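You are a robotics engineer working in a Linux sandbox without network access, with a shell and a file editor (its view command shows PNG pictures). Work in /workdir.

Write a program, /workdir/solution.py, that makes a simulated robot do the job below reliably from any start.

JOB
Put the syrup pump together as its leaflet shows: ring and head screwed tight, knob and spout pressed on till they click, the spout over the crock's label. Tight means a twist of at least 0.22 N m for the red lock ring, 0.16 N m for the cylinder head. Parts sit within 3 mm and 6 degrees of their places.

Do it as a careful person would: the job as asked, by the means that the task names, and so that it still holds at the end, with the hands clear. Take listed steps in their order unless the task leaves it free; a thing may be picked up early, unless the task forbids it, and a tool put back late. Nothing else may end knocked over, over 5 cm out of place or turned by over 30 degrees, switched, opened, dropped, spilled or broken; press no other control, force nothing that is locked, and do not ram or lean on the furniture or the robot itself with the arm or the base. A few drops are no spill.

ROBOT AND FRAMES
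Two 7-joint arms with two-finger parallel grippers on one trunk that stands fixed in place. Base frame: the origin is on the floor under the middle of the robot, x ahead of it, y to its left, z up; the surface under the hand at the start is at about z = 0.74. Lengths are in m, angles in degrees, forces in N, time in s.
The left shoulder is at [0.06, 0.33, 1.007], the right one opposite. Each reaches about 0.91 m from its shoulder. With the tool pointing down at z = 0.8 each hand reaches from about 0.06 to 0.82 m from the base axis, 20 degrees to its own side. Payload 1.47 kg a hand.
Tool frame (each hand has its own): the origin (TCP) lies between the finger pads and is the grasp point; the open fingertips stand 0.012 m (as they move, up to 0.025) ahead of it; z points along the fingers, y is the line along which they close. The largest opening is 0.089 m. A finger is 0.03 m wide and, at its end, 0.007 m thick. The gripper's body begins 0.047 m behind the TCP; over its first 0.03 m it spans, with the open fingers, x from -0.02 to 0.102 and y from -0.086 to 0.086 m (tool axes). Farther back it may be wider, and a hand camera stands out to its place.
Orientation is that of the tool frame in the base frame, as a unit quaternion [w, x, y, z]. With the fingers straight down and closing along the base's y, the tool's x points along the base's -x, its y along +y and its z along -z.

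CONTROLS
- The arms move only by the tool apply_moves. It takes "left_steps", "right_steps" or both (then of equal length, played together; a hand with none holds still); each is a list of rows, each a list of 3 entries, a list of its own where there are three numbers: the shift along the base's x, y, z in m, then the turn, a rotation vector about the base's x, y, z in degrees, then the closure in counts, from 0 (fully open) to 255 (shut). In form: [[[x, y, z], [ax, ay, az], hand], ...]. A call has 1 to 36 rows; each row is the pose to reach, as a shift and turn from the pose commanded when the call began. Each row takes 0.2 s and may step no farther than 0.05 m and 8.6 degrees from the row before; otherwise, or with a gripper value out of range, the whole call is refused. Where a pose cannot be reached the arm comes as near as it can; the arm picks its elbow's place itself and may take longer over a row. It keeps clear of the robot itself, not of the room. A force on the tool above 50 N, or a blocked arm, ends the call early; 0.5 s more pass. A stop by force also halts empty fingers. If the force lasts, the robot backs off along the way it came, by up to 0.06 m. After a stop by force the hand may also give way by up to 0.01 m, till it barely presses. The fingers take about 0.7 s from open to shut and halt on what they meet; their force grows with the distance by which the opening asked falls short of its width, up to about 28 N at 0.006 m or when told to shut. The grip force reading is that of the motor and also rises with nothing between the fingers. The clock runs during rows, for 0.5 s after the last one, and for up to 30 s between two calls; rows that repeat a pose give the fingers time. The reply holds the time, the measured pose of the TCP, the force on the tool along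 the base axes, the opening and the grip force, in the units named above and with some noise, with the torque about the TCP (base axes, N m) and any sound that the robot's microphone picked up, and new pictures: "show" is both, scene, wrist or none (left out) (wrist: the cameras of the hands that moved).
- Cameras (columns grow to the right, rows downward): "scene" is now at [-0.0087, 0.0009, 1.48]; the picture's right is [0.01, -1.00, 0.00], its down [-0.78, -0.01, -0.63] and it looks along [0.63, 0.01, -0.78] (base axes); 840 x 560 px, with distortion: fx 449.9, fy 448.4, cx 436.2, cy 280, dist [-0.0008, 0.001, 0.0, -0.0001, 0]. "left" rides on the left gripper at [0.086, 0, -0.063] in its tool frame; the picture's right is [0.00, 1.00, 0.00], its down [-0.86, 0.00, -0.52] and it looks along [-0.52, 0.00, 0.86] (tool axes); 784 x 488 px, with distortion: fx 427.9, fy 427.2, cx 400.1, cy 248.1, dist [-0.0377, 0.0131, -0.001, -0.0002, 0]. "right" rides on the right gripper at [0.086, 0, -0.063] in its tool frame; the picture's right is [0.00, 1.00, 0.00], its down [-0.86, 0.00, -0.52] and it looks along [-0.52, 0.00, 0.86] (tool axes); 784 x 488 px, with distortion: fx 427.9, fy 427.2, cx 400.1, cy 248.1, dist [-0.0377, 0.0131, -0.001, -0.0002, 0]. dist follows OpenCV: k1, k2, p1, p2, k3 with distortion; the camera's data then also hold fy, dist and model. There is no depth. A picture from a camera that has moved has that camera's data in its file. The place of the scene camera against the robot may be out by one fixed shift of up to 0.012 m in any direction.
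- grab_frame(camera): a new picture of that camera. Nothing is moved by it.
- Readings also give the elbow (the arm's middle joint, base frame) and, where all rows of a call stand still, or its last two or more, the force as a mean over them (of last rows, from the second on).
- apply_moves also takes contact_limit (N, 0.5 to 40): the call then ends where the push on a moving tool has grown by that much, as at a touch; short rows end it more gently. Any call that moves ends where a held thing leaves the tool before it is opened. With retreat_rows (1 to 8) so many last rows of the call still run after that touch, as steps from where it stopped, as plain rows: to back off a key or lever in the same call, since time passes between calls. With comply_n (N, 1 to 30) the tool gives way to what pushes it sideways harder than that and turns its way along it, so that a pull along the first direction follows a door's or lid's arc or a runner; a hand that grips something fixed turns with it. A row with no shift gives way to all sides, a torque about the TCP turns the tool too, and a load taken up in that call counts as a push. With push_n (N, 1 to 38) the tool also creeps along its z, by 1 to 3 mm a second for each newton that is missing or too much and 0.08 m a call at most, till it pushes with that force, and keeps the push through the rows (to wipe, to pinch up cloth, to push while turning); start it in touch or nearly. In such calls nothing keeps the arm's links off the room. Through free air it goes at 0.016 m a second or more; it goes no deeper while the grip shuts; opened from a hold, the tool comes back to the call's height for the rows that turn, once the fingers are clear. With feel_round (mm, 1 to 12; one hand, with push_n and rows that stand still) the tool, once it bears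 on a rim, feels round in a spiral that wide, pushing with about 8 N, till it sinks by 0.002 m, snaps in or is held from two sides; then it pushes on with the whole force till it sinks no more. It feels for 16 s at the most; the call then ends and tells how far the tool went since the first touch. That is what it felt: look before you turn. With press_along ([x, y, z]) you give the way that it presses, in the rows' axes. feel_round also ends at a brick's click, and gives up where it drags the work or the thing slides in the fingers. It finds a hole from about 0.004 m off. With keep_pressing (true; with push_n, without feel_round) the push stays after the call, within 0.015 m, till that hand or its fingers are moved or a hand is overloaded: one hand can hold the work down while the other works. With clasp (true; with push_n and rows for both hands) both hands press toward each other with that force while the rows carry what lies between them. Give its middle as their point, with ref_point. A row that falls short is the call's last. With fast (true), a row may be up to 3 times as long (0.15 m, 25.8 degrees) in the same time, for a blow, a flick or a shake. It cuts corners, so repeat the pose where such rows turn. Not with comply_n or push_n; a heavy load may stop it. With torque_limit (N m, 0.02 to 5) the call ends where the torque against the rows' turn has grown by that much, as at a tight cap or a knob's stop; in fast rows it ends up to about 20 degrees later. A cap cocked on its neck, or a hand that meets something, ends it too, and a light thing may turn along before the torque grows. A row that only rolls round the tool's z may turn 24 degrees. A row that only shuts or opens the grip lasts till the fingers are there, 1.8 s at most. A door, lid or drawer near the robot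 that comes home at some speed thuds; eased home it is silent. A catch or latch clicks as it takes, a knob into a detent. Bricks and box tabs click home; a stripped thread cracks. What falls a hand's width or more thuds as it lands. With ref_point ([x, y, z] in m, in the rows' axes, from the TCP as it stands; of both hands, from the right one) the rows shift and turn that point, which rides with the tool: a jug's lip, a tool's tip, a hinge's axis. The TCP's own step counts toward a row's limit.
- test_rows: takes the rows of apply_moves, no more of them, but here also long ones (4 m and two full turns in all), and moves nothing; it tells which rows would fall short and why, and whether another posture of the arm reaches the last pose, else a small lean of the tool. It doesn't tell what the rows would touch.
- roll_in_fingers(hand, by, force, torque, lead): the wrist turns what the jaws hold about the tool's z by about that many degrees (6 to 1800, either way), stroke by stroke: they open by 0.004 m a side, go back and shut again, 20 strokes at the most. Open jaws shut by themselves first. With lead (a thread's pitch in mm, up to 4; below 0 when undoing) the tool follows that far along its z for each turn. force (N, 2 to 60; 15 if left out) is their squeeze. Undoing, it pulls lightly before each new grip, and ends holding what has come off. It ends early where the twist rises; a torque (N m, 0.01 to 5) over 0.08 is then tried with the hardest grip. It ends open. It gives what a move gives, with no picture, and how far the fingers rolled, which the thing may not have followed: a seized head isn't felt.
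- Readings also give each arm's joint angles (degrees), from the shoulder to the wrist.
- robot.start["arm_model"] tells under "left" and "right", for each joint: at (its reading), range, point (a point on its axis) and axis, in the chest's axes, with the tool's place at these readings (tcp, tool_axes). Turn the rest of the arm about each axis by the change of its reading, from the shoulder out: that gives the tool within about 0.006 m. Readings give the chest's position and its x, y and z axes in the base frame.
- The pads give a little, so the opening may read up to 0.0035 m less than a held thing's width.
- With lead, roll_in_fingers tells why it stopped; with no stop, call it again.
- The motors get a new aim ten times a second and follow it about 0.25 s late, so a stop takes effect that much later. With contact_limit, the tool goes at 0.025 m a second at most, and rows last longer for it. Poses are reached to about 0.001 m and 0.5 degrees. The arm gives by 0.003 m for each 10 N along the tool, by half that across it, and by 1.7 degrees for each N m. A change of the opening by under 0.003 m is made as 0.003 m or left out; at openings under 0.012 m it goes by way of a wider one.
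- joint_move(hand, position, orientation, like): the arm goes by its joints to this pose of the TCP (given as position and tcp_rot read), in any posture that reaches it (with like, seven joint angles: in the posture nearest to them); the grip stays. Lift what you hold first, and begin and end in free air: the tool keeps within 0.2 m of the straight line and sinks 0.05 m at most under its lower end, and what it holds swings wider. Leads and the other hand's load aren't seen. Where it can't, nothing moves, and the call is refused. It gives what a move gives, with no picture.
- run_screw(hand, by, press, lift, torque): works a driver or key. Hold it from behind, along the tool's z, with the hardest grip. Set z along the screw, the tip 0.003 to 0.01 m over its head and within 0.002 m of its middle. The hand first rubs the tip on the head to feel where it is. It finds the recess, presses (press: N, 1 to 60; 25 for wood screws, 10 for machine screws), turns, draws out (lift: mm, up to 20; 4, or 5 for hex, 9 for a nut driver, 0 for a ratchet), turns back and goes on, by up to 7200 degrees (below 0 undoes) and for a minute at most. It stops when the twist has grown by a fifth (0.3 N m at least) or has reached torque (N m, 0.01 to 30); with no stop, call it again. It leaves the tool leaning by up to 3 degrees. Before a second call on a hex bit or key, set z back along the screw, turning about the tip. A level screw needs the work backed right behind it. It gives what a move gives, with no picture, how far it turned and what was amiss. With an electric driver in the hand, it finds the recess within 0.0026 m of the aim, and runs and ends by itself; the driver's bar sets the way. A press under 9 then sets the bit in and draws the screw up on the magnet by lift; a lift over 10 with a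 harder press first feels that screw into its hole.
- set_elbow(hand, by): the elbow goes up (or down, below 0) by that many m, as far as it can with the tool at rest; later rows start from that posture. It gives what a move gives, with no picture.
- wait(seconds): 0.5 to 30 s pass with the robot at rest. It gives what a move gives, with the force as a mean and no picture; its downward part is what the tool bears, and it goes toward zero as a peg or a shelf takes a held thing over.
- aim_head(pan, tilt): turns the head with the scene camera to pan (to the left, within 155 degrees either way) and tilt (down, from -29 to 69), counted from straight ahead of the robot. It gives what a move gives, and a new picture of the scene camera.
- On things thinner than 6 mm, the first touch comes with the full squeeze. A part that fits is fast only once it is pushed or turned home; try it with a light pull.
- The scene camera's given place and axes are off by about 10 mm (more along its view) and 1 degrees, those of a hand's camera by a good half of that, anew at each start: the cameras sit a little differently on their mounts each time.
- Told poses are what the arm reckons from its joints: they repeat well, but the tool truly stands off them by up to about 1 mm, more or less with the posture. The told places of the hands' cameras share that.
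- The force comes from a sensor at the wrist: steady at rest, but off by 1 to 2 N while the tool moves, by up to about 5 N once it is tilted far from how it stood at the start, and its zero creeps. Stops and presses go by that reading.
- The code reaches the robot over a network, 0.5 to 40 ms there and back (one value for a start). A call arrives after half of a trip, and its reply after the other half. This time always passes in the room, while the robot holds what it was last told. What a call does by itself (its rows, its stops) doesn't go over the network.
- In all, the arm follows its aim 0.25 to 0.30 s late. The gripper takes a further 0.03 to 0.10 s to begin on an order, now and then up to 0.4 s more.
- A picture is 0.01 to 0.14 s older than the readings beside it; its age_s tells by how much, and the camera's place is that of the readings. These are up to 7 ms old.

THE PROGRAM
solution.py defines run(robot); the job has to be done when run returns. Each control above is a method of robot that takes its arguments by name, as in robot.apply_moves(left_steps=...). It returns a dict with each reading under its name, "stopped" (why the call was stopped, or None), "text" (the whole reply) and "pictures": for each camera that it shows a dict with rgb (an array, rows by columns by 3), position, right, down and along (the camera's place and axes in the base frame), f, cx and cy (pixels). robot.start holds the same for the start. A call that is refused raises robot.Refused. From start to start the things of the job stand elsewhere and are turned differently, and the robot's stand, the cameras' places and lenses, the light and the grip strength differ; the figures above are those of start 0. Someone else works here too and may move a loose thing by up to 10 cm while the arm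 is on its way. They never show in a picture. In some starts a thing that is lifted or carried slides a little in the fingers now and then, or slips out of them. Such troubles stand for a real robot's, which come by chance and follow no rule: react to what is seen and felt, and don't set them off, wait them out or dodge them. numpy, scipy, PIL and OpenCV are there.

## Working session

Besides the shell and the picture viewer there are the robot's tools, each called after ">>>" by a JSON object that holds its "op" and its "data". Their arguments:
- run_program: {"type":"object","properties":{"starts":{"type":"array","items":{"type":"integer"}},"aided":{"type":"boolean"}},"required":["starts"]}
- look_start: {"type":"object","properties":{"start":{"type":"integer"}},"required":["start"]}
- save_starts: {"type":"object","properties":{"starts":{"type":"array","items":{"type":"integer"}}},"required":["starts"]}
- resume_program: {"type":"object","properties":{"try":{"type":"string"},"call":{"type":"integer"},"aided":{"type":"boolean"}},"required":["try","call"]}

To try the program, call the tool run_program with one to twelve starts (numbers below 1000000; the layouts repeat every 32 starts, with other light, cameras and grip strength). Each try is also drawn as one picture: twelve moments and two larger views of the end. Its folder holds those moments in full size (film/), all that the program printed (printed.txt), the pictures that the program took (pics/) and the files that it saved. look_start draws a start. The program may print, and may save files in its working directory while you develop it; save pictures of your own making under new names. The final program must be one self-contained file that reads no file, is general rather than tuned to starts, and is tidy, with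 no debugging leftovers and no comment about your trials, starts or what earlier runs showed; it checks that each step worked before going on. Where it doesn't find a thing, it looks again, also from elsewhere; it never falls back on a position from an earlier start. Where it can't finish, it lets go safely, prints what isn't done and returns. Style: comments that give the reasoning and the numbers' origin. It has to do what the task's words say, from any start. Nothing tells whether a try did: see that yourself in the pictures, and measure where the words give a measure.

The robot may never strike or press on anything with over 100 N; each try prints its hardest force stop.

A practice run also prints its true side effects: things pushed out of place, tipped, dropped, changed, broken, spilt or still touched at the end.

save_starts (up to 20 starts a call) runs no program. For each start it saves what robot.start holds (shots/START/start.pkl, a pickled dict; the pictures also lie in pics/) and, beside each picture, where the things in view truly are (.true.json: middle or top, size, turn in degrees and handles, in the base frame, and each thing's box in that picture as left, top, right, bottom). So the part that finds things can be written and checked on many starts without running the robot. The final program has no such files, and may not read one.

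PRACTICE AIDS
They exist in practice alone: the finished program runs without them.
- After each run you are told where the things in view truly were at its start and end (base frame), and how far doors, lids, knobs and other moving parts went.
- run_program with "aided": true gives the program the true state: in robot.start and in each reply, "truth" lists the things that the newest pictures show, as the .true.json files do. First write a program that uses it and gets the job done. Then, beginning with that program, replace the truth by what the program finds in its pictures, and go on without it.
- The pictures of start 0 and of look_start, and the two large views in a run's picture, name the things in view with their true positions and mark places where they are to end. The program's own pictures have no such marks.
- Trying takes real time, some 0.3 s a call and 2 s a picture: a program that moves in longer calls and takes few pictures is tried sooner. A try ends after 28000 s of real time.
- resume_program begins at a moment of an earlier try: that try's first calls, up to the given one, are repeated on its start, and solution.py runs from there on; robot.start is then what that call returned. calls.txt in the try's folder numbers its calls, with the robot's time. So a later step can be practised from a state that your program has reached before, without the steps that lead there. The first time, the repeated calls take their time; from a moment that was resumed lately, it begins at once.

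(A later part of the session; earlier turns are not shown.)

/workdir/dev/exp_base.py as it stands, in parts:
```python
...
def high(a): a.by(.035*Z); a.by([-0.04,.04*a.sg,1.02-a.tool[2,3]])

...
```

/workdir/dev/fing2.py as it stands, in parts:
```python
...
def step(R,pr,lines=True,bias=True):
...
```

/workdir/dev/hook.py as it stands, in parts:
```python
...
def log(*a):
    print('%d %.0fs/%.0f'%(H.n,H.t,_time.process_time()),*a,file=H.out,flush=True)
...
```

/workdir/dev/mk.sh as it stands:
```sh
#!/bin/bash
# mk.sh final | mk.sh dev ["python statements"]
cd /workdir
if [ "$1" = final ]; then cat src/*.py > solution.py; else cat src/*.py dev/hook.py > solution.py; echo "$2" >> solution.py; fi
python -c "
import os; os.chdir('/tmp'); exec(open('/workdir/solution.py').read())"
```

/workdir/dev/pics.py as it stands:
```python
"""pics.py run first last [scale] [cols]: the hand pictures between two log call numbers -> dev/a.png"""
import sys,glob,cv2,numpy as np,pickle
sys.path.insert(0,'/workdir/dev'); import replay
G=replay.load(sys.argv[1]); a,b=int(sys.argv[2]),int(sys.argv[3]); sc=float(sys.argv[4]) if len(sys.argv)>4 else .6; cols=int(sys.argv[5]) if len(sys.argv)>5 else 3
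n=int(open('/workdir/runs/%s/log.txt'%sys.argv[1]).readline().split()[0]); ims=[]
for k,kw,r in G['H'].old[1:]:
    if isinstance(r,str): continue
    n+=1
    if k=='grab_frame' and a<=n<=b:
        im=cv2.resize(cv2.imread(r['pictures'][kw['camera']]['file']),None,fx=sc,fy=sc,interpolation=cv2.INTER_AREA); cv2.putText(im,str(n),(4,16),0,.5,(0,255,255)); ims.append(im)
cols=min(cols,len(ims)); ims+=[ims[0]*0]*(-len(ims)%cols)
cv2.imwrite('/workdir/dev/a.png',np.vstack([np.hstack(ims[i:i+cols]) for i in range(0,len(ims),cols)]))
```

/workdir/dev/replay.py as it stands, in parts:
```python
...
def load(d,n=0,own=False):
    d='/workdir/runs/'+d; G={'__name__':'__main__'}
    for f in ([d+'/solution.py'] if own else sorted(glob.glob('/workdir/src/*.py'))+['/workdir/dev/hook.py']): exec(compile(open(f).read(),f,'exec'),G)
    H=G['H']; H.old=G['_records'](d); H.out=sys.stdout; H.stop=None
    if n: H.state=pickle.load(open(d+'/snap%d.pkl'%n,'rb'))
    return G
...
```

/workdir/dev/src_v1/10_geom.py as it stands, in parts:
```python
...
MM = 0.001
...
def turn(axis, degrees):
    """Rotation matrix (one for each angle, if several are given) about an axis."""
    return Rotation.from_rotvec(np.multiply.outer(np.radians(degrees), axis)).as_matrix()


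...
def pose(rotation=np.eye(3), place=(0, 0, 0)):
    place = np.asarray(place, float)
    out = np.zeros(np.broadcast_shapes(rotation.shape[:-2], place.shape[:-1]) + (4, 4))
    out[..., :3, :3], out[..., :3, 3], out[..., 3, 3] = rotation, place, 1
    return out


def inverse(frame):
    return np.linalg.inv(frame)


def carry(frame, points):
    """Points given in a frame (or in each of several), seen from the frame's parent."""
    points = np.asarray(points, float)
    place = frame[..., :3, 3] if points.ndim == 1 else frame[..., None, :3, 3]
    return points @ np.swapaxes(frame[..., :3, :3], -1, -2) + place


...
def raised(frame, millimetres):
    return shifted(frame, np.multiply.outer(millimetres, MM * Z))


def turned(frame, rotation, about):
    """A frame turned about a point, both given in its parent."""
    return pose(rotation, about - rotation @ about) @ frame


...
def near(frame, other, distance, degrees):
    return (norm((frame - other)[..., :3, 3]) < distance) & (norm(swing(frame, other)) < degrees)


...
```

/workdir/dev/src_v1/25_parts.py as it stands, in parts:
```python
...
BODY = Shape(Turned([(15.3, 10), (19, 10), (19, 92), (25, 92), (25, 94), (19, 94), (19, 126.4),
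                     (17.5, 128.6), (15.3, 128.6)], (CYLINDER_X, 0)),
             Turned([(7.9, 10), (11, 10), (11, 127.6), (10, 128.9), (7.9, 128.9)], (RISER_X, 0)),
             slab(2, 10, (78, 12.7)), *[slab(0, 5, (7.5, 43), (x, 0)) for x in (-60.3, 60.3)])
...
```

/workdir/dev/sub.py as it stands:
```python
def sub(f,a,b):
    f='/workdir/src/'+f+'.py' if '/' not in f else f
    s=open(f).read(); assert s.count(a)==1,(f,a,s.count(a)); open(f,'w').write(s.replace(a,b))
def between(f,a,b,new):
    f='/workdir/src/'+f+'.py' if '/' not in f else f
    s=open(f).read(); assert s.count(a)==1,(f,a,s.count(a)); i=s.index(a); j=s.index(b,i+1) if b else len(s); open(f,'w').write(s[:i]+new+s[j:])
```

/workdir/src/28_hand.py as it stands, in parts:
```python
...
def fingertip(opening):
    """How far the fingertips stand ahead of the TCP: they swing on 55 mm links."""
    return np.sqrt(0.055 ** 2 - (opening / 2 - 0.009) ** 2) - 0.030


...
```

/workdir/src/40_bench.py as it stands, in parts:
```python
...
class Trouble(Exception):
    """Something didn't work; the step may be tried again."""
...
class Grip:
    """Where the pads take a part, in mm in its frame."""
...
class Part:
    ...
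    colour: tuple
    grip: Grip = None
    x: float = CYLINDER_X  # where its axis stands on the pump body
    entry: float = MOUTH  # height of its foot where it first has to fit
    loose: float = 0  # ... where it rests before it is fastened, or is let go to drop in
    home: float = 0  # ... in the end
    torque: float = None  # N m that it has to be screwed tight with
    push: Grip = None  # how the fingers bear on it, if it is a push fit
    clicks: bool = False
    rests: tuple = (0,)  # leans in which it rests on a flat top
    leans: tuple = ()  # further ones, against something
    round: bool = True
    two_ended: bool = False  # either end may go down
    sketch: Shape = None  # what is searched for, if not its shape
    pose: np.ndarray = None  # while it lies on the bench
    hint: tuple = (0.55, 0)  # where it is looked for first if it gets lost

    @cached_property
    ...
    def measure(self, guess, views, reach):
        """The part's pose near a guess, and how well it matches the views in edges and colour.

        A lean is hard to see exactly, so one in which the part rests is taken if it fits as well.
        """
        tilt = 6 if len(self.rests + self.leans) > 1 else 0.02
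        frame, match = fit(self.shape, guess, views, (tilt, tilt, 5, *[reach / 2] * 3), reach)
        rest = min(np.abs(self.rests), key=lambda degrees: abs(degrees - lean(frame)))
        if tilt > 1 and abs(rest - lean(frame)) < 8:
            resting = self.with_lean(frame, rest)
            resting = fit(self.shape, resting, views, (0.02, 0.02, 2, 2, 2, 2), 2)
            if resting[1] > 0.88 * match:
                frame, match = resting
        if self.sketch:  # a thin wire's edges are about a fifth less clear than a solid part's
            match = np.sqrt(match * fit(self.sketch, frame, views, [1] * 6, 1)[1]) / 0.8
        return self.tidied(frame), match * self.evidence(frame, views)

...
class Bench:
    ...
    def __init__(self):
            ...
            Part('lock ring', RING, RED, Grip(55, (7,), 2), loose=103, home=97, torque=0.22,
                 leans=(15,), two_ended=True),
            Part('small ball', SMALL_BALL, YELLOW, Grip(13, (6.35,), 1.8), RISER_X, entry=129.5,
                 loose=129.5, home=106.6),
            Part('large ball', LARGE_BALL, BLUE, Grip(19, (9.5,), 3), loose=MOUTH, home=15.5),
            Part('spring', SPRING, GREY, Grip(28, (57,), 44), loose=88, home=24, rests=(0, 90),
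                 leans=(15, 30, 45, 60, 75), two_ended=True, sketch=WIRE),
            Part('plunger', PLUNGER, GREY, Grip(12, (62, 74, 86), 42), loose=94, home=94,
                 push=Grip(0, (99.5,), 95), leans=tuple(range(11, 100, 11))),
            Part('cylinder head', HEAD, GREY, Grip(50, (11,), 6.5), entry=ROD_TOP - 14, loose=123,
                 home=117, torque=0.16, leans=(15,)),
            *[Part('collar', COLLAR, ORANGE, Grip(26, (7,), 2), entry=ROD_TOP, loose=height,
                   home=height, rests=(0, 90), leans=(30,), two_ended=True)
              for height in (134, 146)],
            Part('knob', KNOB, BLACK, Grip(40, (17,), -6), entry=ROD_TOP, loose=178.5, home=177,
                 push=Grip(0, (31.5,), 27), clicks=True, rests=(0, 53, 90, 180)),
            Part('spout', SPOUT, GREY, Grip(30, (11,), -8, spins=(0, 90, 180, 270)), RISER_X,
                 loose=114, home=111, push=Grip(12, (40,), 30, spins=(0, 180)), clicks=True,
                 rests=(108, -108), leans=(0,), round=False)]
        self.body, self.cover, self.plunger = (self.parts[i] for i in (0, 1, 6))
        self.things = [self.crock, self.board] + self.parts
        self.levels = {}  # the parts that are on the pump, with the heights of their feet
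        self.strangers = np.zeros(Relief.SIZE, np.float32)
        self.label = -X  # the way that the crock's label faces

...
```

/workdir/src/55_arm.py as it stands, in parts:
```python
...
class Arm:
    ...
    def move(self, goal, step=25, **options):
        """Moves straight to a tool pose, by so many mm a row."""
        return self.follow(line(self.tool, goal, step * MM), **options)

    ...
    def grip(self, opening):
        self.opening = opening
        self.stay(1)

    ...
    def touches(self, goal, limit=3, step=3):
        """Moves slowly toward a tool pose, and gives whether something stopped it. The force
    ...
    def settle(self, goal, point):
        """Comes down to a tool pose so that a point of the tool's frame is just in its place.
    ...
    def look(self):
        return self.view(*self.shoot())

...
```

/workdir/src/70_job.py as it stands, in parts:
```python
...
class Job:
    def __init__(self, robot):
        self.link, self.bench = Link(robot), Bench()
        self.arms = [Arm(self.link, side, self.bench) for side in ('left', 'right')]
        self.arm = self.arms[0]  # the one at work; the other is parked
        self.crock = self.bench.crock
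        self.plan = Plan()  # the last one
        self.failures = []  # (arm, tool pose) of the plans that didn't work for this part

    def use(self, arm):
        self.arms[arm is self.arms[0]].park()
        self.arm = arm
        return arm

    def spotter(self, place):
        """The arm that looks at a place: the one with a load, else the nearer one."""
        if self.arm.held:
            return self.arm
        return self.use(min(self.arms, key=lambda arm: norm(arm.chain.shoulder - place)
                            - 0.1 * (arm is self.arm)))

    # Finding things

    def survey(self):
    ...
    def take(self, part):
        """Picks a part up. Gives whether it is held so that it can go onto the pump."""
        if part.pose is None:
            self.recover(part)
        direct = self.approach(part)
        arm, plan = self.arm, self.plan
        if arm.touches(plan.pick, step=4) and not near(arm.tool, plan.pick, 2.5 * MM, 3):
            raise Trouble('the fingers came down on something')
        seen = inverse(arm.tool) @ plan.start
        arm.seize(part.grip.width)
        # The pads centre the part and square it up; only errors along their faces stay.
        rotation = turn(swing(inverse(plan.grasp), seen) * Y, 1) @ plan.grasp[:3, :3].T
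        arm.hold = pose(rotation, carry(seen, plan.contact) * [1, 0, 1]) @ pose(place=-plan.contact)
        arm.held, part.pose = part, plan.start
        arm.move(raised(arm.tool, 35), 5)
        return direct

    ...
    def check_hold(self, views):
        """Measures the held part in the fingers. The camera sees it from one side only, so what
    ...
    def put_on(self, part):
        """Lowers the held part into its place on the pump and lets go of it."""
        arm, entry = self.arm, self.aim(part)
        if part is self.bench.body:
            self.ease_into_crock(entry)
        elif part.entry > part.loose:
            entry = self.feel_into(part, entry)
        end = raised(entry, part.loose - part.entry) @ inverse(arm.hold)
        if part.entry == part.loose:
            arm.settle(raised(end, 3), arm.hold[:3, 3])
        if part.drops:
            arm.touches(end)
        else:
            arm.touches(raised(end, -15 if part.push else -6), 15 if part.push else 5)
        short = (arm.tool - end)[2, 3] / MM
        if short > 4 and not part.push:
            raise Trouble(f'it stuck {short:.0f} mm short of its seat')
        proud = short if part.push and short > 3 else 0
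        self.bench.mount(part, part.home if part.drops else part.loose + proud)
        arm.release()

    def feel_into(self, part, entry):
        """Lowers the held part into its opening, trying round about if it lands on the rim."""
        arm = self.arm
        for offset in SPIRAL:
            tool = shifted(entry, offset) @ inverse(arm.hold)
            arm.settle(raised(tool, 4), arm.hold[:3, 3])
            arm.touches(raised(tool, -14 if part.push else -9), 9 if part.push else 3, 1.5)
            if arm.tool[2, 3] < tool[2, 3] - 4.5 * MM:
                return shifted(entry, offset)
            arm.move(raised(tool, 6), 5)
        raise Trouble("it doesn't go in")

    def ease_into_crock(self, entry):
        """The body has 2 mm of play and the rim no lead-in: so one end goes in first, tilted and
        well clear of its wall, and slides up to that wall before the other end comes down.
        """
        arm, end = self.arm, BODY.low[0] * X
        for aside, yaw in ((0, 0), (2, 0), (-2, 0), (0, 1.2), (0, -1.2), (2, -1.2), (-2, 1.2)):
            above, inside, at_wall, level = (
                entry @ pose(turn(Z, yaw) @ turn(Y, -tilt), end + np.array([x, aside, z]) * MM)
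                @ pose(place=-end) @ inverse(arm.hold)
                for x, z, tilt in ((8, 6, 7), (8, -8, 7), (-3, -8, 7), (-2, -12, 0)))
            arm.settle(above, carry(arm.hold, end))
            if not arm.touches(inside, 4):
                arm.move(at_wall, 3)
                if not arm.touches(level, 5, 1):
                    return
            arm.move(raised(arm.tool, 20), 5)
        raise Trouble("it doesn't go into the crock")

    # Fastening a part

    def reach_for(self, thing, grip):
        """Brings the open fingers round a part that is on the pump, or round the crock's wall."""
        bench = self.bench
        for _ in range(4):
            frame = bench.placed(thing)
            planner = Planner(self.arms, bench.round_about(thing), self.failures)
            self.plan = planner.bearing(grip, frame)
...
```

View /workdir/dev/a.png

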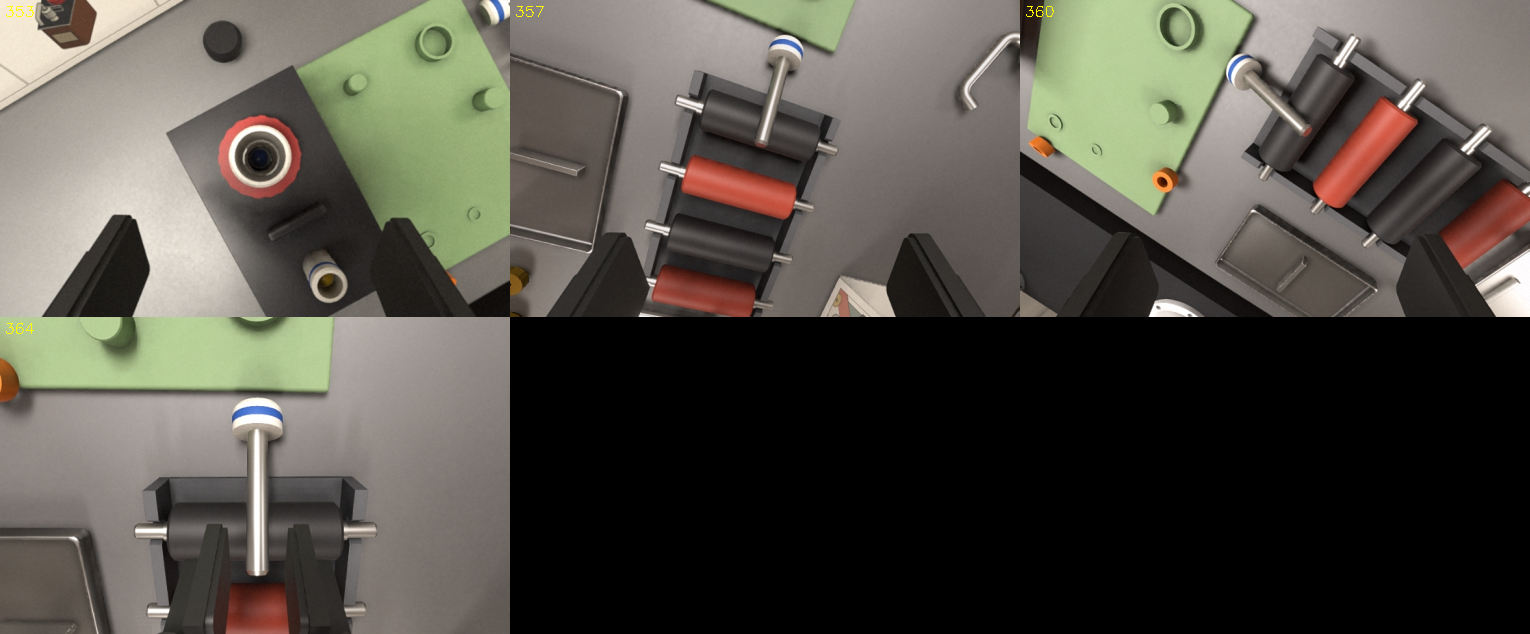

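```bash
cd /workdir && cat > /tmp/e3.py <<'EOF'
import sys; sys.path.insert(0,'/workdir/dev')
from sub import *
sub('70_job','''        if arm.touches(plan.pick, step=4) and not near(arm.tool, plan.pick, 2.5 * MM, 3):
            raise Trouble('the fingers came down on something')
        seen = inverse(arm.tool) @ plan.start
''','''        touched = arm.touches(plan.pick, step=4)
        seen = inverse(arm.tool) @ plan.start
        if touched:  # e.g. on what the part leans against; enough of it may be between the pads
            contacts = np.array([[part.grip.x, 0, height] for height in part.grip.heights]) * MM
            x, _, z = carry(seen, contacts).T
            inside = np.minimum(15 * MM - abs(x), fingertip(part.grip.width * MM) - z)
            if inside.max() < 2 * MM:
                raise Trouble('the fingers came down on something')
            plan.contact = contacts[np.argmax(inside)]
''')
sub('40_bench','''    clicks: bool = False
''','''    rubs: float = 0  # N that it may take to slide it in
    clicks: bool = False
''')
sub('40_bench',"push=Grip(0, (99.5,), 95), leans","push=Grip(0, (99.5,), 95), rubs=9, leans")
sub('40_bench',"push=Grip(0, (31.5,), 27), clicks","push=Grip(0, (31.5,), 27), rubs=7, clicks")
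sub('40_bench',"self.body, self.cover, self.plunger = (self.parts[i] for i in (0, 1, 6))","self.body, self.cover, self.plunger, self.spout = (self.parts[i] for i in (0, 1, 6, 11))")
sub('70_job','''        if part.drops:
            arm.touches(end)
        else:
            arm.touches(raised(end, -15 if part.push else -6), 15 if part.push else 5)
''','''        # The spout mustn't click yet: it can't be turned once it has, and is squared up first.
        if part.drops or part is self.bench.spout:
            arm.touches(end)
        else:
            arm.touches(raised(end, -6 - part.rubs), 5 + part.rubs)
''')
sub('70_job',"arm.touches(raised(tool, -14 if part.push else -9), 9 if part.push else 3, 1.5)","arm.touches(raised(tool, -9 - 0.6 * part.rubs), 3 + part.rubs, 1.5)")
between('70_job',"        arm, end = self.arm, BODY.low[0] * X","    # Fastening a part",'''        arm = self.arm
        steps = (8, 6, 7), (8, -8, 7), (-3, -8, 7), (-2, -12, 0), (-1, -30, 0)  # inward, up, tilt
        for aside, yaw in ((0, 0), (2, 0), (-2, 0), (0, 1.2), (0, -1.2), (2, -1.2), (-2, 1.2)):
            ways = np.array([[
                entry @ pose(turn(Z, yaw), np.array([-side * inward, aside, up]) * MM)
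                @ turned(pose(), turn(Y, side * tilt), side * BODY.high[0] * X) @ inverse(arm.hold)
                for inward, up, tilt in steps] for side in (-1, 1)])
            slack = np.minimum(arm.chain.slack(ways).min(1), 0.03)
            above, inside, at_wall, level, deeper = ways[np.argmax(slack)]
            arm.settle(above, arm.hold[:3, 3])
            if not arm.touches(inside, 4):
                arm.move(at_wall, 3)
                if not (arm.touches(level, 5, 1) or arm.touches(deeper, 5)):
                    return
            arm.move(raised(arm.tool, 12 + (above - arm.tool)[2, 3] / MM), 5)
            self.check_hold([arm.look()])  # the rim may have turned it in the fingers
        raise Trouble("it doesn't go into the crock")

''')
sub('70_job','''            arm.move(raised(tool, 6), 5)
''','''            arm.move(raised(tool, 8), 5)
            self.check_hold([arm.look()])  # the rim may have shifted it in the fingers
''')
EOF
python /tmp/e3.py && dev/mk.sh dev; for s in 0 13; do grep -h -A1 "fit inspect" runs/027_start$s/log.txt | grep -v "^--" | cut -d' ' -f3- | sed 's/  */ /g;s/fit inspect//;s/evidence/e/' | paste - - | head -16; done; grep -h "hold \[" runs/027_start{0,13}/log.txt | grep -o "ln[0-9.]* err.*" | sed 's/  */ /g;s/true hd[-0-9]*//' | awk 'NR%2==0' | tr '\n' ';'
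```

```text
  m0.54 [ 0.1 0.1 -0.1] [-0.1 0.1 0.1]	 e 1.00
  m0.59 [-0.1 0.3 0. ] [ 0.4 -0. 0.2]	 e 1.00
  m0.52 [0. 0.4 0. ] [0.1 0.1 0.4]	 e 1.00
  m0.51 [ 0.5 -0. 0. ] [-0. 0.2 0. ]	 e 1.00
  m0.37 [0. 0. 0.] [-0.6 1.2 -0.1]	 e 1.00
  m0.47 [0. 0. 0.] [-0.7 0.7 -0.1]	 e 0.79
  m0.44 [ 0.2 -3.3 -0. ] [ 2. -1.3 0.2]	 e 1.00
  m0.50 [0.2 0.2 0. ] [ 0.2 -0.1 0.2]	 e 1.00
  m0.52 [ 0.1 1.1 -0. ] [-0.1 0. 0.4]	 e 1.00
  m0.49 [ 0.2 1.7 -0. ] [-0.1 0. 0.2]	 e 1.00
  m0.61 [-0.2 0.3 -0. ] [-0.2 0.1 0.2]	 e 1.00
  m0.60 [-0.4 0.5 0. ] [ 0.2 0.1 -1.5]	 e 1.00
  m0.42 [ 0.7 -0. 0. ] [-0.1 -0.3 0.4]	 e 1.00
  m0.53 [0.1 0.3 0. ] [-0.3 0.2 -1.3]	 e 1.00
  m0.54 [0.2 0.4 0. ] [ 0.1 -0.2 -0.9]	 e 1.00
  m0.55 [ 0.5 0.2 -1.3] [-0. 0.4 -0.1]	 e 1.00
  m0.49 [-0. -0.1 -0. ] [-0. -0.1 0.6]	 e 1.00
  m0.60 [ 0.1 -0.1 0.1] [-0. 0.1 0.6]	 e 1.00
  m0.51 [-0.3 -0.3 0. ] [-0.6 -0.7 0.3]	 e 1.00
  m0.49 [-0.4 -1.2 -0. ] [ 0.3 -1.1 0.6]	 e 1.00
  m0.37 [ 0. 0. -0.] [-0.4 0.9 -0.1]	 e 1.00
  m0.44 [ 0. 0. -0.] [-0.2 0.4 -0.1]	 e 0.84
  m0.42 [ 2.3 -0.4 -0.1] [ 0.6 -0.5 0.2]	 e 1.00
  m0.47 [0.1 1. 0. ] [ 1.5 -1.5 0.5]	 e 1.00
  m0.55 [-0.2 0.1 -0. ] [-0. -0.1 1.1]	 e 1.00
  m0.51 [ 0.3 0.2 -0. ] [-0. -0.1 0.8]	 e 1.00
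  m0.64 [-0.5 0.4 0. ] [ 0.9 -0.1 -0.1]	 e 1.00
  m0.59 [-0.2 0.4 -0.1] [-0.4 -0.3 -0.1]	 e 1.00
  m0.52 [1. 0.1 0. ] [ 2.1 -1.4 -1.3]	 e 1.00
  m0.58 [-0.2 0.4 -0.1] [-0.1 -0.2 0.2]	 e 1.00
  m0.67 [ 0.4 -0.2 -0. ] [-0.1 -0.2 0. ]	 e 1.00
  m0.52 [-1.2 -4.1 0.5] [-1.7 0. -3.6]	 e 1.00
ln0.3 err[-0.3 -0. 0.2]  ln0;ln0.1 err[-0. 0.4 0.5]  ln0;ln0.4 err[-0.1 0.3 -0.3]  ln0;ln0.2 err[-0.6 -0. -0.1]  ln1;ln0.2 err[-0.6 1.3 -1.8]  ln0;ln0.3 err[-0.6 0.4 0.1]  ln0;ln0.2 err[-0.6 0.5 0.6]  ln0;ln0.3 err[-1.1 0.4 0.4]  ln0;ln0.4 err[-0.3 0.4 -1.1]  ln1;ln0.2 err[-0.7 0.8 0.2]  ln0;ln0.2 err[-0.3 0.1 0.8]  ln0;ln0.4 err[-0.1 1.6 -0.5]  ln0;ln6.3 err[ 0.6 -0.4 0.8]  ln6;ln0.5 err[ 0.6 -1. 1.7]  ln1;ln0.5 err[ 0.3 -0.6 1.2]  ln1;ln0.4 err[-0.2 -0.8 0.7]  ln1;ln0.0 err[-0.2 -1.1 0.4]  ln2;ln0.4 err[-1.2 0.1 -1.5]  ln0;ln0.4 err[ 1.8 -0.6 5.5]  ln0;ln3.5 err[ 0.2 -0.7 0.2]  ln2;ln0.1 err[-0.2 -0.8 -0.1]  ln0;ln0.3 err[ 0.1 -0.8 -0.1]  ln0;ln0.2 err[ 0.4 -0.9 0.3]  ln1;ln0.3 err[-0.1 -1.1 0.4]  ln2;ln2.3 err[ 0.3 1.7 -1. ]  ln2;
```

>>> {"op": "run_program", "data": {"starts": [12,11,18,20,23,28,30], "aided": true}}

```text
start 12: the program ran to its end; ended at 2424 s after 1226 calls; force stops 0; side effects: none; picture: runs/028_start12/film.png
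truly, at the start (base frame, m): syrup crock middle [0.424, 0.056, 0.79], turned -90.0 degrees; pump body middle [0.43, 0.202, 0.804], turned -88.0 degrees; crock cover middle [0.46, 0.328, 0.748], turned -95.0 degrees; large valve ball middle [0.273, 0.137, 0.749], turned 62.0 degrees; small valve ball middle [0.468, -0.111, 0.754], turned 143.0 degrees; pump spring middle [0.564, 0.159, 0.775], turned -15.0 degrees; plunger middle [0.476, -0.274, 0.774], turned 174.0 degrees; portion collar middle [0.319, -0.214, 0.754], turned 91.0 degrees; portion collar middle [0.248, -0.048, 0.752], turned -36.0 degrees; red lock ring middle [0.285, 0.206, 0.746], turned -90.0 degrees; cylinder head middle [0.291, 0.347, 0.748], turned 7.0 degrees; pump knob middle [0.584, 0.03, 0.753], turned 83.0 degrees; pump spout middle [0.686, -0.184, 0.752], turned 163.0 degrees; drying board middle [0.388, -0.121, 0.754], turned -91.0 degrees; black roller middle [0.475, -0.306, 0.765], turned -90.0 degrees; red roller middle [0.475, -0.367, 0.765], turned -90.0 degrees
truly, at the end (base frame, m): syrup crock middle [0.432, -0.102, 0.805], turned -102.0 degrees; pump body middle [0.425, -0.141, 0.798], turned -86.0 degrees; crock cover middle [0.418, -0.178, 0.8], turned -103.0 degrees; small valve ball middle [0.413, -0.361, 0.746], turned -112.0 degrees; plunger middle [0.447, -0.225, 0.801], turned -12.0 degrees; portion collar middle [0.295, -0.293, 0.754], turned 87.0 degrees; portion collar middle [0.247, -0.08, 0.746], turned -162.0 degrees; red lock ring middle [0.456, -0.187, 0.801], turned -12.0 degrees; cylinder head middle [0.291, 0.348, 0.748], turned 6.0 degrees; pump knob middle [0.584, 0.03, 0.753], turned 83.0 degrees; pump spout middle [0.686, -0.184, 0.752], turned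 163.0 degrees; brass thumb nut middle [0.28, -0.542, 0.748], turned -90.0 degrees; brass thumb nut middle [0.28, -0.604, 0.748], turned -90.0 degrees; crumb pan middle [0.3, -0.4, 0.749], turned -90.0 degrees; black thumb nut middle [0.415, 0.712, 0.822], turned -90.0 degrees; red roller middle [0.464, -0.535, 0.765], turned -97.0 degrees
plunger: the fingers came down on something
cylinder head: the crock is nowhere to be seen
cylinder head: the crock is nowhere to be seen
cylinder head: the crock is nowhere to be seen
cylinder head: the crock is nowhere to be seen
cylinder head: the crock is nowhere to be seen
cylinder head: the crock is nowhere to be seen
cylinder head: the crock is nowhere to be seen
Not done: cylinder head, collar, collar, knob, spout

start 11: the program ran to its end; ended at 1364 s after 777 calls; force stops 0; side effects: none; picture: runs/028_start11/film.png
truly, at the start (base frame, m): syrup crock middle [0.557, 0.07, 0.79], turned -88.0 degrees; pump body middle [0.646, 0.189, 0.804], turned -88.0 degrees; crock cover middle [0.557, 0.344, 0.748], turned -72.0 degrees; large valve ball middle [0.386, -0.14, 0.749], turned -102.0 degrees; small valve ball middle [0.528, -0.262, 0.746], turned 78.0 degrees; pump spring middle [0.421, -0.264, 0.754], turned 167.0 degrees; plunger middle [0.69, -0.035, 0.795], turned -8.0 degrees; portion collar middle [0.381, 0.08, 0.746], turned -18.0 degrees; portion collar middle [0.517, -0.206, 0.754], turned -161.0 degrees; red lock ring middle [0.399, 0.195, 0.746], turned -90.0 degrees; cylinder head middle [0.4, 0.299, 0.748], turned 160.0 degrees; pump knob middle [0.599, -0.162, 0.761], turned 107.0 degrees; pump spout middle [0.736, -0.195, 0.752], turned 13.0 degrees; drying board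 middle [0.565, -0.13, 0.754], turned -90.0 degrees; black roller middle [0.625, -0.305, 0.765], turned -90.0 degrees; crumb pan middle [0.45, -0.401, 0.749], turned -90.0 degrees
truly, at the end (base frame, m): syrup crock middle [0.563, 0.052, 0.79], turned -78.0 degrees; pump body middle [0.562, 0.052, 0.81], turned -76.0 degrees; crock cover middle [0.562, 0.051, 0.848], turned -76.0 degrees; plunger middle [0.601, 0.061, 0.887], turned -37.0 degrees; portion collar middle [0.602, 0.061, 0.886], turned -20.0 degrees; portion collar middle [0.601, 0.061, 0.898], turned 17.0 degrees; red lock ring middle [0.601, 0.061, 0.849], turned -155.0 degrees; cylinder head middle [0.601, 0.061, 0.872], turned 1.0 degrees; pump knob middle [0.601, 0.061, 0.937], turned 147.0 degrees; pump spout middle [0.482, 0.032, 0.885], turned -76.0 degrees; brass thumb nut middle [0.43, -0.542, 0.748], turned -90.0 degrees; brass thumb nut middle [0.43, -0.604, 0.748], turned -90.0 degrees; crumb pan middle [0.45, -0.401, 0.749], turned -90.0 degrees; green nozzle cap middle [0.43, -0.666, 0.75], turned -90.0 degrees; batter nozzle middle [0.43, -0.735, 0.769], turned -90.0 degrees; black thumb nut middle [0.565, 0.712, 0.822], turned -90.0 degrees
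The pump is together.

start 18: the program ran to its end; ended at 1731 s after 843 calls; force stops 0; side effects: none; picture: runs/028_start18/film.png
truly, at the start (base frame, m): syrup crock middle [0.567, 0.072, 0.79], turned -94.0 degrees; pump body middle [0.648, 0.205, 0.804], turned -91.0 degrees; crock cover middle [0.664, 0.347, 0.748], turned -85.0 degrees; large valve ball middle [0.454, 0.177, 0.749], turned -38.0 degrees; small valve ball middle [0.596, -0.087, 0.754], turned -121.0 degrees; pump spring middle [0.723, -0.266, 0.754], turned -173.0 degrees; plunger middle [0.562, -0.002, 0.79], turned 167.0 degrees; portion collar middle [0.468, -0.241, 0.75], turned 132.0 degrees; red lock ring middle [0.393, 0.086, 0.746], turned -42.0 degrees; cylinder head middle [0.503, 0.265, 0.748], turned -102.0 degrees; pump knob middle [0.388, -0.017, 0.753], turned 39.0 degrees; pump spout middle [0.562, -0.19, 0.775], turned -87.0 degrees; drying board middle [0.582, -0.124, 0.754], turned -87.0 degrees; crumb pan middle [0.45, -0.4, 0.749], turned -90.0 degrees; black roller middle [0.625, -0.305, 0.765], turned -90.0 degrees
truly, at the end (base frame, m): syrup crock middle [0.568, 0.072, 0.79], turned -94.0 degrees; pump body middle [0.57, 0.072, 0.81], turned -96.0 degrees; crock cover middle [0.57, 0.073, 0.848], turned -96.0 degrees; small valve ball middle [0.52, 0.077, 0.859], turned 82.0 degrees; plunger middle [0.61, 0.068, 0.887], turned 171.0 degrees; portion collar middle [0.61, 0.068, 0.886], turned -42.0 degrees; portion collar middle [0.61, 0.068, 0.898], turned -13.0 degrees; red lock ring middle [0.61, 0.068, 0.849], turned -132.0 degrees; cylinder head middle [0.61, 0.068, 0.872], turned -95.0 degrees; pump knob middle [0.61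, 0.068, 0.937], turned -94.0 degrees; pump spout middle [0.561, -0.19, 0.774], turned -86.0 degrees; brass thumb nut middle [0.43, -0.542, 0.748], turned -90.0 degrees; brass thumb nut middle [0.43, -0.604, 0.748], turned -90.0 degrees; crumb pan middle [0.45, -0.4, 0.749], turned -90.0 degrees; green nozzle cap middle [0.43, -0.666, 0.75], turned -90.0 degrees; batter nozzle middle [0.43, -0.735, 0.769], turned -90.0 degrees
spring: the fingers came down on something
spout: no hand can get at it
spout: no hand can get at it
spout: no hand can get at it
spout: no hand can get at it
spout: no hand can get at it
spout: no hand can get at it
spout: no hand can get at it
Not done: spout

start 20: the program ran to its end; ended at 1521 s after 940 calls; force stops 0; side effects: none; picture: runs/028_start20/film.png
truly, at the start (base frame, m): syrup crock middle [0.635, -0.039, 0.79], turned 89.0 degrees; pump body middle [0.69, 0.087, 0.804], turned -103.0 degrees; crock cover middle [0.639, 0.262, 0.748], turned -101.0 degrees; large valve ball middle [0.521, -0.226, 0.757], turned 108.0 degrees; small valve ball middle [0.644, -0.248, 0.754], turned 90.0 degrees; pump spring middle [0.781, -0.251, 0.783], turned -106.0 degrees; plunger middle [0.433, -0.187, 0.75], turned -73.0 degrees; portion collar middle [0.523, 0.08, 0.746], turned 105.0 degrees; portion collar middle [0.715, -0.162, 0.754], turned -149.0 degrees; red lock ring middle [0.463, -0.041, 0.746], turned 50.0 degrees; cylinder head middle [0.461, 0.196, 0.748], turned -78.0 degrees; pump knob middle [0.473, -0.369, 0.753], turned 85.0 degrees; pump spout middle [0.453, -0.291, 0.752], turned -84.0 degrees; crumb pan middle [0.5, -0.5, 0.749], turned -90.0 degrees; black roller middle [0.675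, -0.405, 0.765], turned -90.0 degrees; red roller middle [0.675, -0.467, 0.765], turned -90.0 degrees
truly, at the end (base frame, m): syrup crock middle [0.557, -0.034, 0.79], turned 110.0 degrees; pump body middle [0.557, -0.034, 0.81], turned 111.0 degrees; crock cover middle [0.556, -0.034, 0.848], turned 112.0 degrees; plunger middle [0.52, -0.049, 0.887], turned 101.0 degrees; portion collar middle [0.52, -0.049, 0.886], turned 132.0 degrees; portion collar middle [0.52, -0.049, 0.898], turned -169.0 degrees; red lock ring middle [0.52, -0.048, 0.849], turned -170.0 degrees; cylinder head middle [0.52, -0.048, 0.872], turned 37.0 degrees; pump knob middle [0.52, -0.049, 0.937], turned -162.0 degrees; pump spout middle [0.633, -0.003, 0.885], turned 113.0 degrees; crumb pan middle [0.5, -0.5, 0.749], turned -90.0 degrees; brass thumb nut middle [0.48, -0.642, 0.748], turned -90.0 degrees; black thumb nut middle [0.615, 0.612, 0.822], turned -90.0 degrees; brass thumb nut middle [0.48, -0.704, 0.748], turned -90.0 degrees
spring: it stuck 8 mm short of its seat
spout: it didn't click
The pump is together.

start 23: the program ran to its end; ended at 1603 s after 969 calls; force stops 0; side effects: none; picture: runs/028_start23/film.png
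truly, at the start (base frame, m): syrup crock middle [0.492, 0.12, 0.79], turned 102.0 degrees; pump body middle [0.492, 0.255, 0.804], turned -86.0 degrees; crock cover middle [0.523, 0.4, 0.748], turned -82.0 degrees; large valve ball middle [0.652, 0.001, 0.749], turned -6.0 degrees; small valve ball middle [0.355, 0.293, 0.746], turned 147.0 degrees; pump spring middle [0.303, -0.067, 0.775], turned -140.0 degrees; plunger middle [0.323, 0.082, 0.787], turned -175.0 degrees; portion collar middle [0.628, 0.175, 0.746], turned 113.0 degrees; portion collar middle [0.332, 0.002, 0.754], turned -10.0 degrees; red lock ring middle [0.306, 0.161, 0.746], turned 104.0 degrees; cylinder head middle [0.378, 0.363, 0.748], turned -9.0 degrees; pump knob middle [0.504, -0.175, 0.761], turned 2.0 degrees; pump spout middle [0.695, -0.157, 0.752], turned 81.0 degrees; drying board middle [0.465, -0.08, 0.754], turned -90.0 degrees; black roller middle [0.525, -0.255, 0.765], turned -90.0 degrees; red roller middle [0.525, -0.317, 0.765], turned -90.0 degrees
truly, at the end (base frame, m): syrup crock middle [0.493, 0.118, 0.79], turned 102.0 degrees; crock cover middle [0.491, 0.117, 0.848], turned 102.0 degrees; plunger middle [0.452, 0.108, 0.887], turned 124.0 degrees; portion collar middle [0.452, 0.108, 0.898], turned 62.0 degrees; portion collar middle [0.452, 0.108, 0.886], turned -22.0 degrees; red lock ring middle [0.452, 0.108, 0.849], turned 173.0 degrees; cylinder head middle [0.452, 0.108, 0.872], turned -61.0 degrees; pump knob middle [0.452, 0.108, 0.937], turned 83.0 degrees; pump spout middle [0.574, 0.135, 0.884], turned 103.0 degrees; brass thumb nut middle [0.33, -0.492, 0.748], turned -90.0 degrees; brass thumb nut middle [0.33, -0.554, 0.748], turned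 -90.0 degrees; green nozzle cap middle [0.33, -0.616, 0.75], turned -90.0 degrees; roller frame middle [0.475, -0.61, 0.806], turned -90.0 degrees; crumb pan middle [0.35, -0.35, 0.749], turned -90.0 degrees; nozzle holder middle [0.33, -0.685, 0.753], turned -90.0 degrees; red roller middle [0.525, -0.441, 0.765], turned -90.0 degrees
spout: it didn't click
spout: it didn't click
spout: it didn't click
spout: it didn't click
spout: it didn't click
spout: it didn't click
spout: it didn't click
Not done: spout

start 28: the program ran to its end; ended at 1519 s after 797 calls; force stops 0; side effects: none; picture: runs/028_start28/film.png
truly, at the start (base frame, m): syrup crock middle [0.68, 0.002, 0.79], turned 98.0 degrees; pump body middle [0.632, 0.143, 0.804], turned -90.0 degrees; crock cover middle [0.71, 0.268, 0.748], turned -92.0 degrees; large valve ball middle [0.531, -0.041, 0.749], turned 92.0 degrees; small valve ball middle [0.534, -0.149, 0.754], turned 1.0 degrees; pump spring middle [0.468, -0.035, 0.775], turned -55.0 degrees; plunger middle [0.634, -0.119, 0.795], turned 168.0 degrees; portion collar middle [0.836, -0.263, 0.746], turned 89.0 degrees; portion collar middle [0.459, -0.263, 0.746], turned 172.0 degrees; red lock ring middle [0.486, 0.048, 0.746], turned -118.0 degrees; cylinder head middle [0.566, 0.241, 0.748], turned 90.0 degrees; pump knob middle [0.897, -0.149, 0.753], turned -159.0 degrees; pump spout middle [0.591, -0.245, 0.775], turned -90.0 degrees; drying board middle [0.615, -0.18, 0.754], turned -90.0 degrees; crumb pan middle [0.5, -0.45, 0.749], turned -90.0 degrees; black roller middle [0.675, -0.355, 0.765], turned -90.0 degrees
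truly, at the end (base frame, m): syrup crock middle [0.681, 0.002, 0.79], turned 98.0 degrees; pump body middle [0.683, 0.0, 0.81], turned 98.0 degrees; crock cover middle [0.682, 0.001, 0.848], turned 98.0 degrees; small valve ball middle [0.732, 0.006, 0.859], turned -13.0 degrees; plunger middle [0.643, -0.005, 0.887], turned -85.0 degrees; portion collar middle [0.643, -0.005, 0.886], turned 93.0 degrees; portion collar middle [0.643, -0.005, 0.898], turned 83.0 degrees; red lock ring middle [0.643, -0.005, 0.849], turned -165.0 degrees; cylinder head middle [0.643, -0.005, 0.872], turned 47.0 degrees; pump knob middle [0.643, -0.005, 0.937], turned -144.0 degrees; pump spout middle [0.591, -0.245, 0.775], turned -90.0 degrees; brass thumb nut middle [0.48, -0.592, 0.748], turned -90.0 degrees; crumb pan middle [0.5, -0.45, 0.749], turned -90.0 degrees; brass thumb nut middle [0.48, -0.654, 0.748], turned -90.0 degrees; green nozzle cap middle [0.48, -0.716, 0.75], turned -90.0 degrees; black thumb nut middle [0.615, 0.662, 0.822], turned -90.0 degrees
spout: no hand can get at it
spout: no hand can get at it
spout: no hand can get at it
spout: no hand can get at it
spout: no hand can get at it
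spout: no hand can get at it
spout: no hand can get at it
Not done: spout

start 30: the program ran to its end; ended at 2319 s after 1458 calls; force stops 0; side effects: none; picture: runs/028_start30/film.png
truly, at the start (base frame, m): syrup crock middle [0.57, 0.11, 0.79], turned -90.0 degrees; pump body middle [0.581, 0.226, 0.804], turned -91.0 degrees; crock cover middle [0.645, 0.387, 0.748], turned -89.0 degrees; large valve ball middle [0.385, 0.177, 0.749], turned 38.0 degrees; small valve ball middle [0.701, 0.208, 0.746], turned -3.0 degrees; pump spring middle [0.408, -0.184, 0.754], turned 92.0 degrees; plunger middle [0.522, -0.19, 0.795], turned -35.0 degrees; portion collar middle [0.599, -0.01, 0.754], turned 144.0 degrees; portion collar middle [0.599, -0.075, 0.754], turned -166.0 degrees; red lock ring middle [0.386, -0.096, 0.746], turned 162.0 degrees; cylinder head middle [0.48, 0.389, 0.748], turned -45.0 degrees; pump knob middle [0.723, 0.03, 0.76], turned 2.0 degrees; pump spout middle [0.416, 0.087, 0.752], turned 98.0 degrees; drying board middle [0.577, -0.098, 0.754], turned -89.0 degrees; crumb pan middle [0.45, -0.35, 0.749], turned -90.0 degrees; black roller middle [0.625, -0.255, 0.765], turned -90.0 degrees
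truly, at the end (base frame, m): syrup crock middle [0.573, 0.109, 0.79], turned -90.0 degrees; pump body middle [0.574, 0.109, 0.81], turned -92.0 degrees; crock cover middle [0.574, 0.109, 0.848], turned -91.0 degrees; plunger middle [0.614, 0.108, 0.887], turned -106.0 degrees; portion collar middle [0.614, 0.107, 0.886], turned 65.0 degrees; portion collar middle [0.615, 0.107, 0.898], turned 101.0 degrees; red lock ring middle [0.614, 0.108, 0.849], turned 120.0 degrees; cylinder head middle [0.614, 0.108, 0.872], turned -54.0 degrees; pump knob middle [0.723, 0.03, 0.76], turned 2.0 degrees; pump spout middle [0.416, 0.087, 0.752], turned 98.0 degrees; brass thumb nut middle [0.43, -0.492, 0.748], turned -90.0 degrees; brass thumb nut middle [0.43, -0.554, 0.748], turned -90.0 degrees; green nozzle cap middle [0.43, -0.616, 0.75], turned -90.0 degrees; batter nozzle middle [0.43, -0.685, 0.769], turned -90.0 degrees; crumb pan middle [0.45, -0.35, 0.749], turned -90.0 degrees; nozzle holder middle [0.43, -0.685, 0.753], turned -90.0 degrees
knob: the knob is nowhere to be seen
knob: no hand can get at it
knob: the knob is nowhere to be seen
knob: the knob is nowhere to be seen
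knob: the knob is nowhere to be seen
knob: the knob is nowhere to be seen
knob: the knob is nowhere to be seen
Not done: knob, spout
```

```bash
cd /workdir; cat > dev/step.sh <<'EOF'
#!/bin/bash
# step.sh run 'name' [first line] [last line]: compact log of a step
sed -n "/== $2/,/DONE $2/p" /workdir/runs/$1/log.txt | sed 's/^\([0-9]*\) [0-9]*s\/[0-9]* */\1 /;s/  */ /g;s/\[ /[/g;s/ \]/]/g' | uniq | sed -n "${3:-1},${4:-60}p" | cut -c1-150
EOF
chmod +x dev/step.sh; dev/step.sh 028_start12 plunger 1 32; grep -h "STOP\|REFUSED\|SHORT" runs/028_*/log.txt | cut -c1-170 | head -20
```

```text
354 == plunger
354 plan 4.6 right pad[0. -0. 13.] pick hd89 ln16 place hd-31 ln45
362 measure plunger m0.48 [0.477 -0.275 0.775] hd-90.3 ln61.4 err[0.6 -1.5 0.9] true hd84 ln61
362 plan 4.3 right pad[0. -0. 13.] pick hd90 ln16 place hd-31 ln45
366 fit still_there m0.47 [-0.1 0.1 0.1] [0.2 -0.2 -1.2]
368 touches take True [0.3 0.5 15.2] [0.2 1.1 0.8]
368 TROUBLE plunger the fingers came down on something @ assemble take
380 find crock m0.47 [0.428 0.059 0.791] hd178.3 ln0.0 err[1.4 0.6 1.] true hd179 ln0
380 == plunger
380 plan 5.8 right pad[0. -0. 13.] pick hd-90 ln16 place hd43 ln45
387 measure plunger m0.54 [0.477 -0.275 0.775] hd-90.5 ln60.7 err[1.1 -0.9 1.1] true hd84 ln61
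387 plan 5.7 right pad[0. 0. 13.] pick hd-90 ln16 place hd133 ln45
391 fit still_there m0.53 [0.2 -0. -0.] [-0. -0.1 0.4]
393 touches take True [0.6 0.2 14.6] [-0.3 1.2 1.9]
395 taken w 0.0115 27.8
402 fit check_hold m0.30 [0. -0. 0.] [0.1 0. 0.1]
402 fit check_hold m0.68 [-0.2 -0. -0.2] [0.2 -0. 0.4]
402 hold [0.512 0.011 0.971] hd178.2 ln0.2 err[1.1 -1.1 -0.] true hd-58 ln0
402 measure crock m0.51 [0.428 0.058 0.79] hd178.4 ln0.0 err[0.8 0.1 0.3] true hd179 ln0
402 fit opening_for m0.54 [0. -0. -0.] [-0. 0. 0.5]
404 touches aim False [0.8 -0.3 -0.3] [0.4 1.6 0.1]
406 fit check_hold m0.70 [0. -0. 0.] [-0. 0. -0.]
406 fit check_hold m0.69 [0. -0. 0.] [-0.1 0. 0.1]
406 hold [0.469 0.057 0.932] hd178.8 ln0.4 err[0.5 0.1 0.3] true hd-57 ln0
406 fit still_there m0.59 [-0.1 -0.2 -0.1] [0.9 -0. 1.]
410 touches feel_into False [1.7 0.6 7.] [-0.5 -0.9 11.1]
411 touches put_on False [0.9 0.8 5.5] [-2.2 -2.3 21.2]
421 measure crock m0.50 [0.428 0.058 0.79] hd178.4 ln0.0 err[1.3 0.4 0.4] true hd179 ln0
421 fit inspect m0.51 [0. 0.5 -0.] [0.3 0.3 0.4]
421 evidence 1.00
421 DONE plunger [0.468 0.057 0.888] hd178.4 ln0.0 err[0.3 -0.7 -0.5] true hd-58 ln0
332 570s/152 REFUSED joint_move it found no way there; nothing moved
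```

```bash
cd /workdir && dev/step.sh 028_start12 "cylinder head" 1 14; python dev/pics.py 028_start12 418 445 0.4 4; cat > dev/calls.py <<'EOF'
"""calls.py run first last: the calls with tool places and joints"""
import sys,numpy as np
sys.path.insert(0,'/workdir/dev'); import replay
G=replay.load(sys.argv[1]); a,b=int(sys.argv[2]),int(sys.argv[3])
n=int(open('/workdir/runs/%s/log.txt'%sys.argv[1]).readline().split()[0])
for k,kw,r in G['H'].old[1:]:
    if isinstance(r,str): continue
    n+=1
    if a<=n<=b and k not in('wait',):
        s=kw.get('hand') or kw.get('camera') or ('left' if 'left_steps' in kw else 'right')
        if k=='grab_frame': print(n,'pic',[(t['name'][-6:],np.round(t['centre'],3).tolist()) for t in r.get('truth',[]) if any(w in t['name'] for w in sys.argv[4:])]); continue
        print(n,k[:5],s[0],len(kw.get(s+'_steps',[])),np.round(r[s+'_position'],3),np.int32(r[s+'_joint angles']),np.round(r[s+'_contact_force']),r.get('heard') or '')
EOF
python dev/calls.py 028_start12 419 436 "syrup crock"
```

```text
421 == cylinder head
421 plan 4.1 right pad[-5. -0. 19.] pick hd73 ln7 place hd148 ln7
429 measure cylinder head m0.49 [0.292 0.348 0.749] hd-35.9 ln0.0 err[0.8 0.7 0.5] true hd-83 ln0
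429 plan 4.2 left pad[5. 0. 19.] pick hd9 ln7 place hd-137 ln7
436 measure cylinder head m0.46 [0.29 0.348 0.747] hd36.1 ln0.0 err[-0.7 0.9 -1.4] true hd-83 ln0
436 plan 4.3 left pad[5. 0. 19.] pick hd-9 ln7 place hd-2 ln7
440 fit still_there m0.47 [0.4 0. 0.] [0.9 -0.4 0.2]
441 touches take False [0.6 0.3 -0.1] [0.1 0.3 0.]
443 taken w 0.0496 27.7
450 fit check_hold m0.05 [-0. 0. 0.] [0. 0. 0.]
450 fit check_hold m0.41 [-0.1 0.3 0.] [1.7 -0.1 -0.6]
450 hold [0.471 0.054 1.01] hd-142.2 ln4.8 err[0.1 0.3 -0.6] true hd-36 ln4
450 measure crock m0.00 [0.428 0.058 0.791] hd178.0 ln0.0 err[-4.4 160.4 -14.5] true hd168 ln69
450 find crock m0.05 [0.314 -0.037 0.798] hd65.8 ln0.0 err[-117.9 65.3 -6.9] true hd168 ln69
419 apply r 10 [0.513 0.01  0.967] [ 14  30   7  82  37  86 -39] [1. 2. 0.] 
421 pic [(' crock', [0.427, 0.058, 0.79])]
422 apply r 3 [0.513 0.01  1.01 ] [ 14  29   8  78  37  91 -36] [-0.  1.  1.] 
423 joint r 0 [0.28  0.316 1.01 ] [70 40  0 54  0 78 38] [ 0.  1. -0.] 
424 apply r 8 [0.288 0.339 0.851] [70 49  1 65  0 58 38] [0. 1. 0.] 
426 pic [(' crock', [0.427, 0.058, 0.79])]
427 apply r 10 [0.289 0.339 0.85 ] [ 61  50  16  64 -14  59 -35] [0. 1. 1.] 
429 pic [(' crock', [0.427, 0.058, 0.79])]
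430 joint r 0 [ 0.3  -0.5   1.08] [-35 -35   0 130   0  85  84] [ 1.  1. -0.] 
431 joint l 0 [0.298 0.349 0.85 ] [ -5 -31   0 164   1  53  43] [ 0.  0. -0.] 
433 pic [(' crock', [0.432, -0.102, 0.805])]
434 apply l 10 [0.299 0.349 0.85 ] [  8 -32 -15 164  -8  53 -28] [0. 0. 0.] 
436 pic [(' crock', [0.432, -0.102, 0.805])]
```

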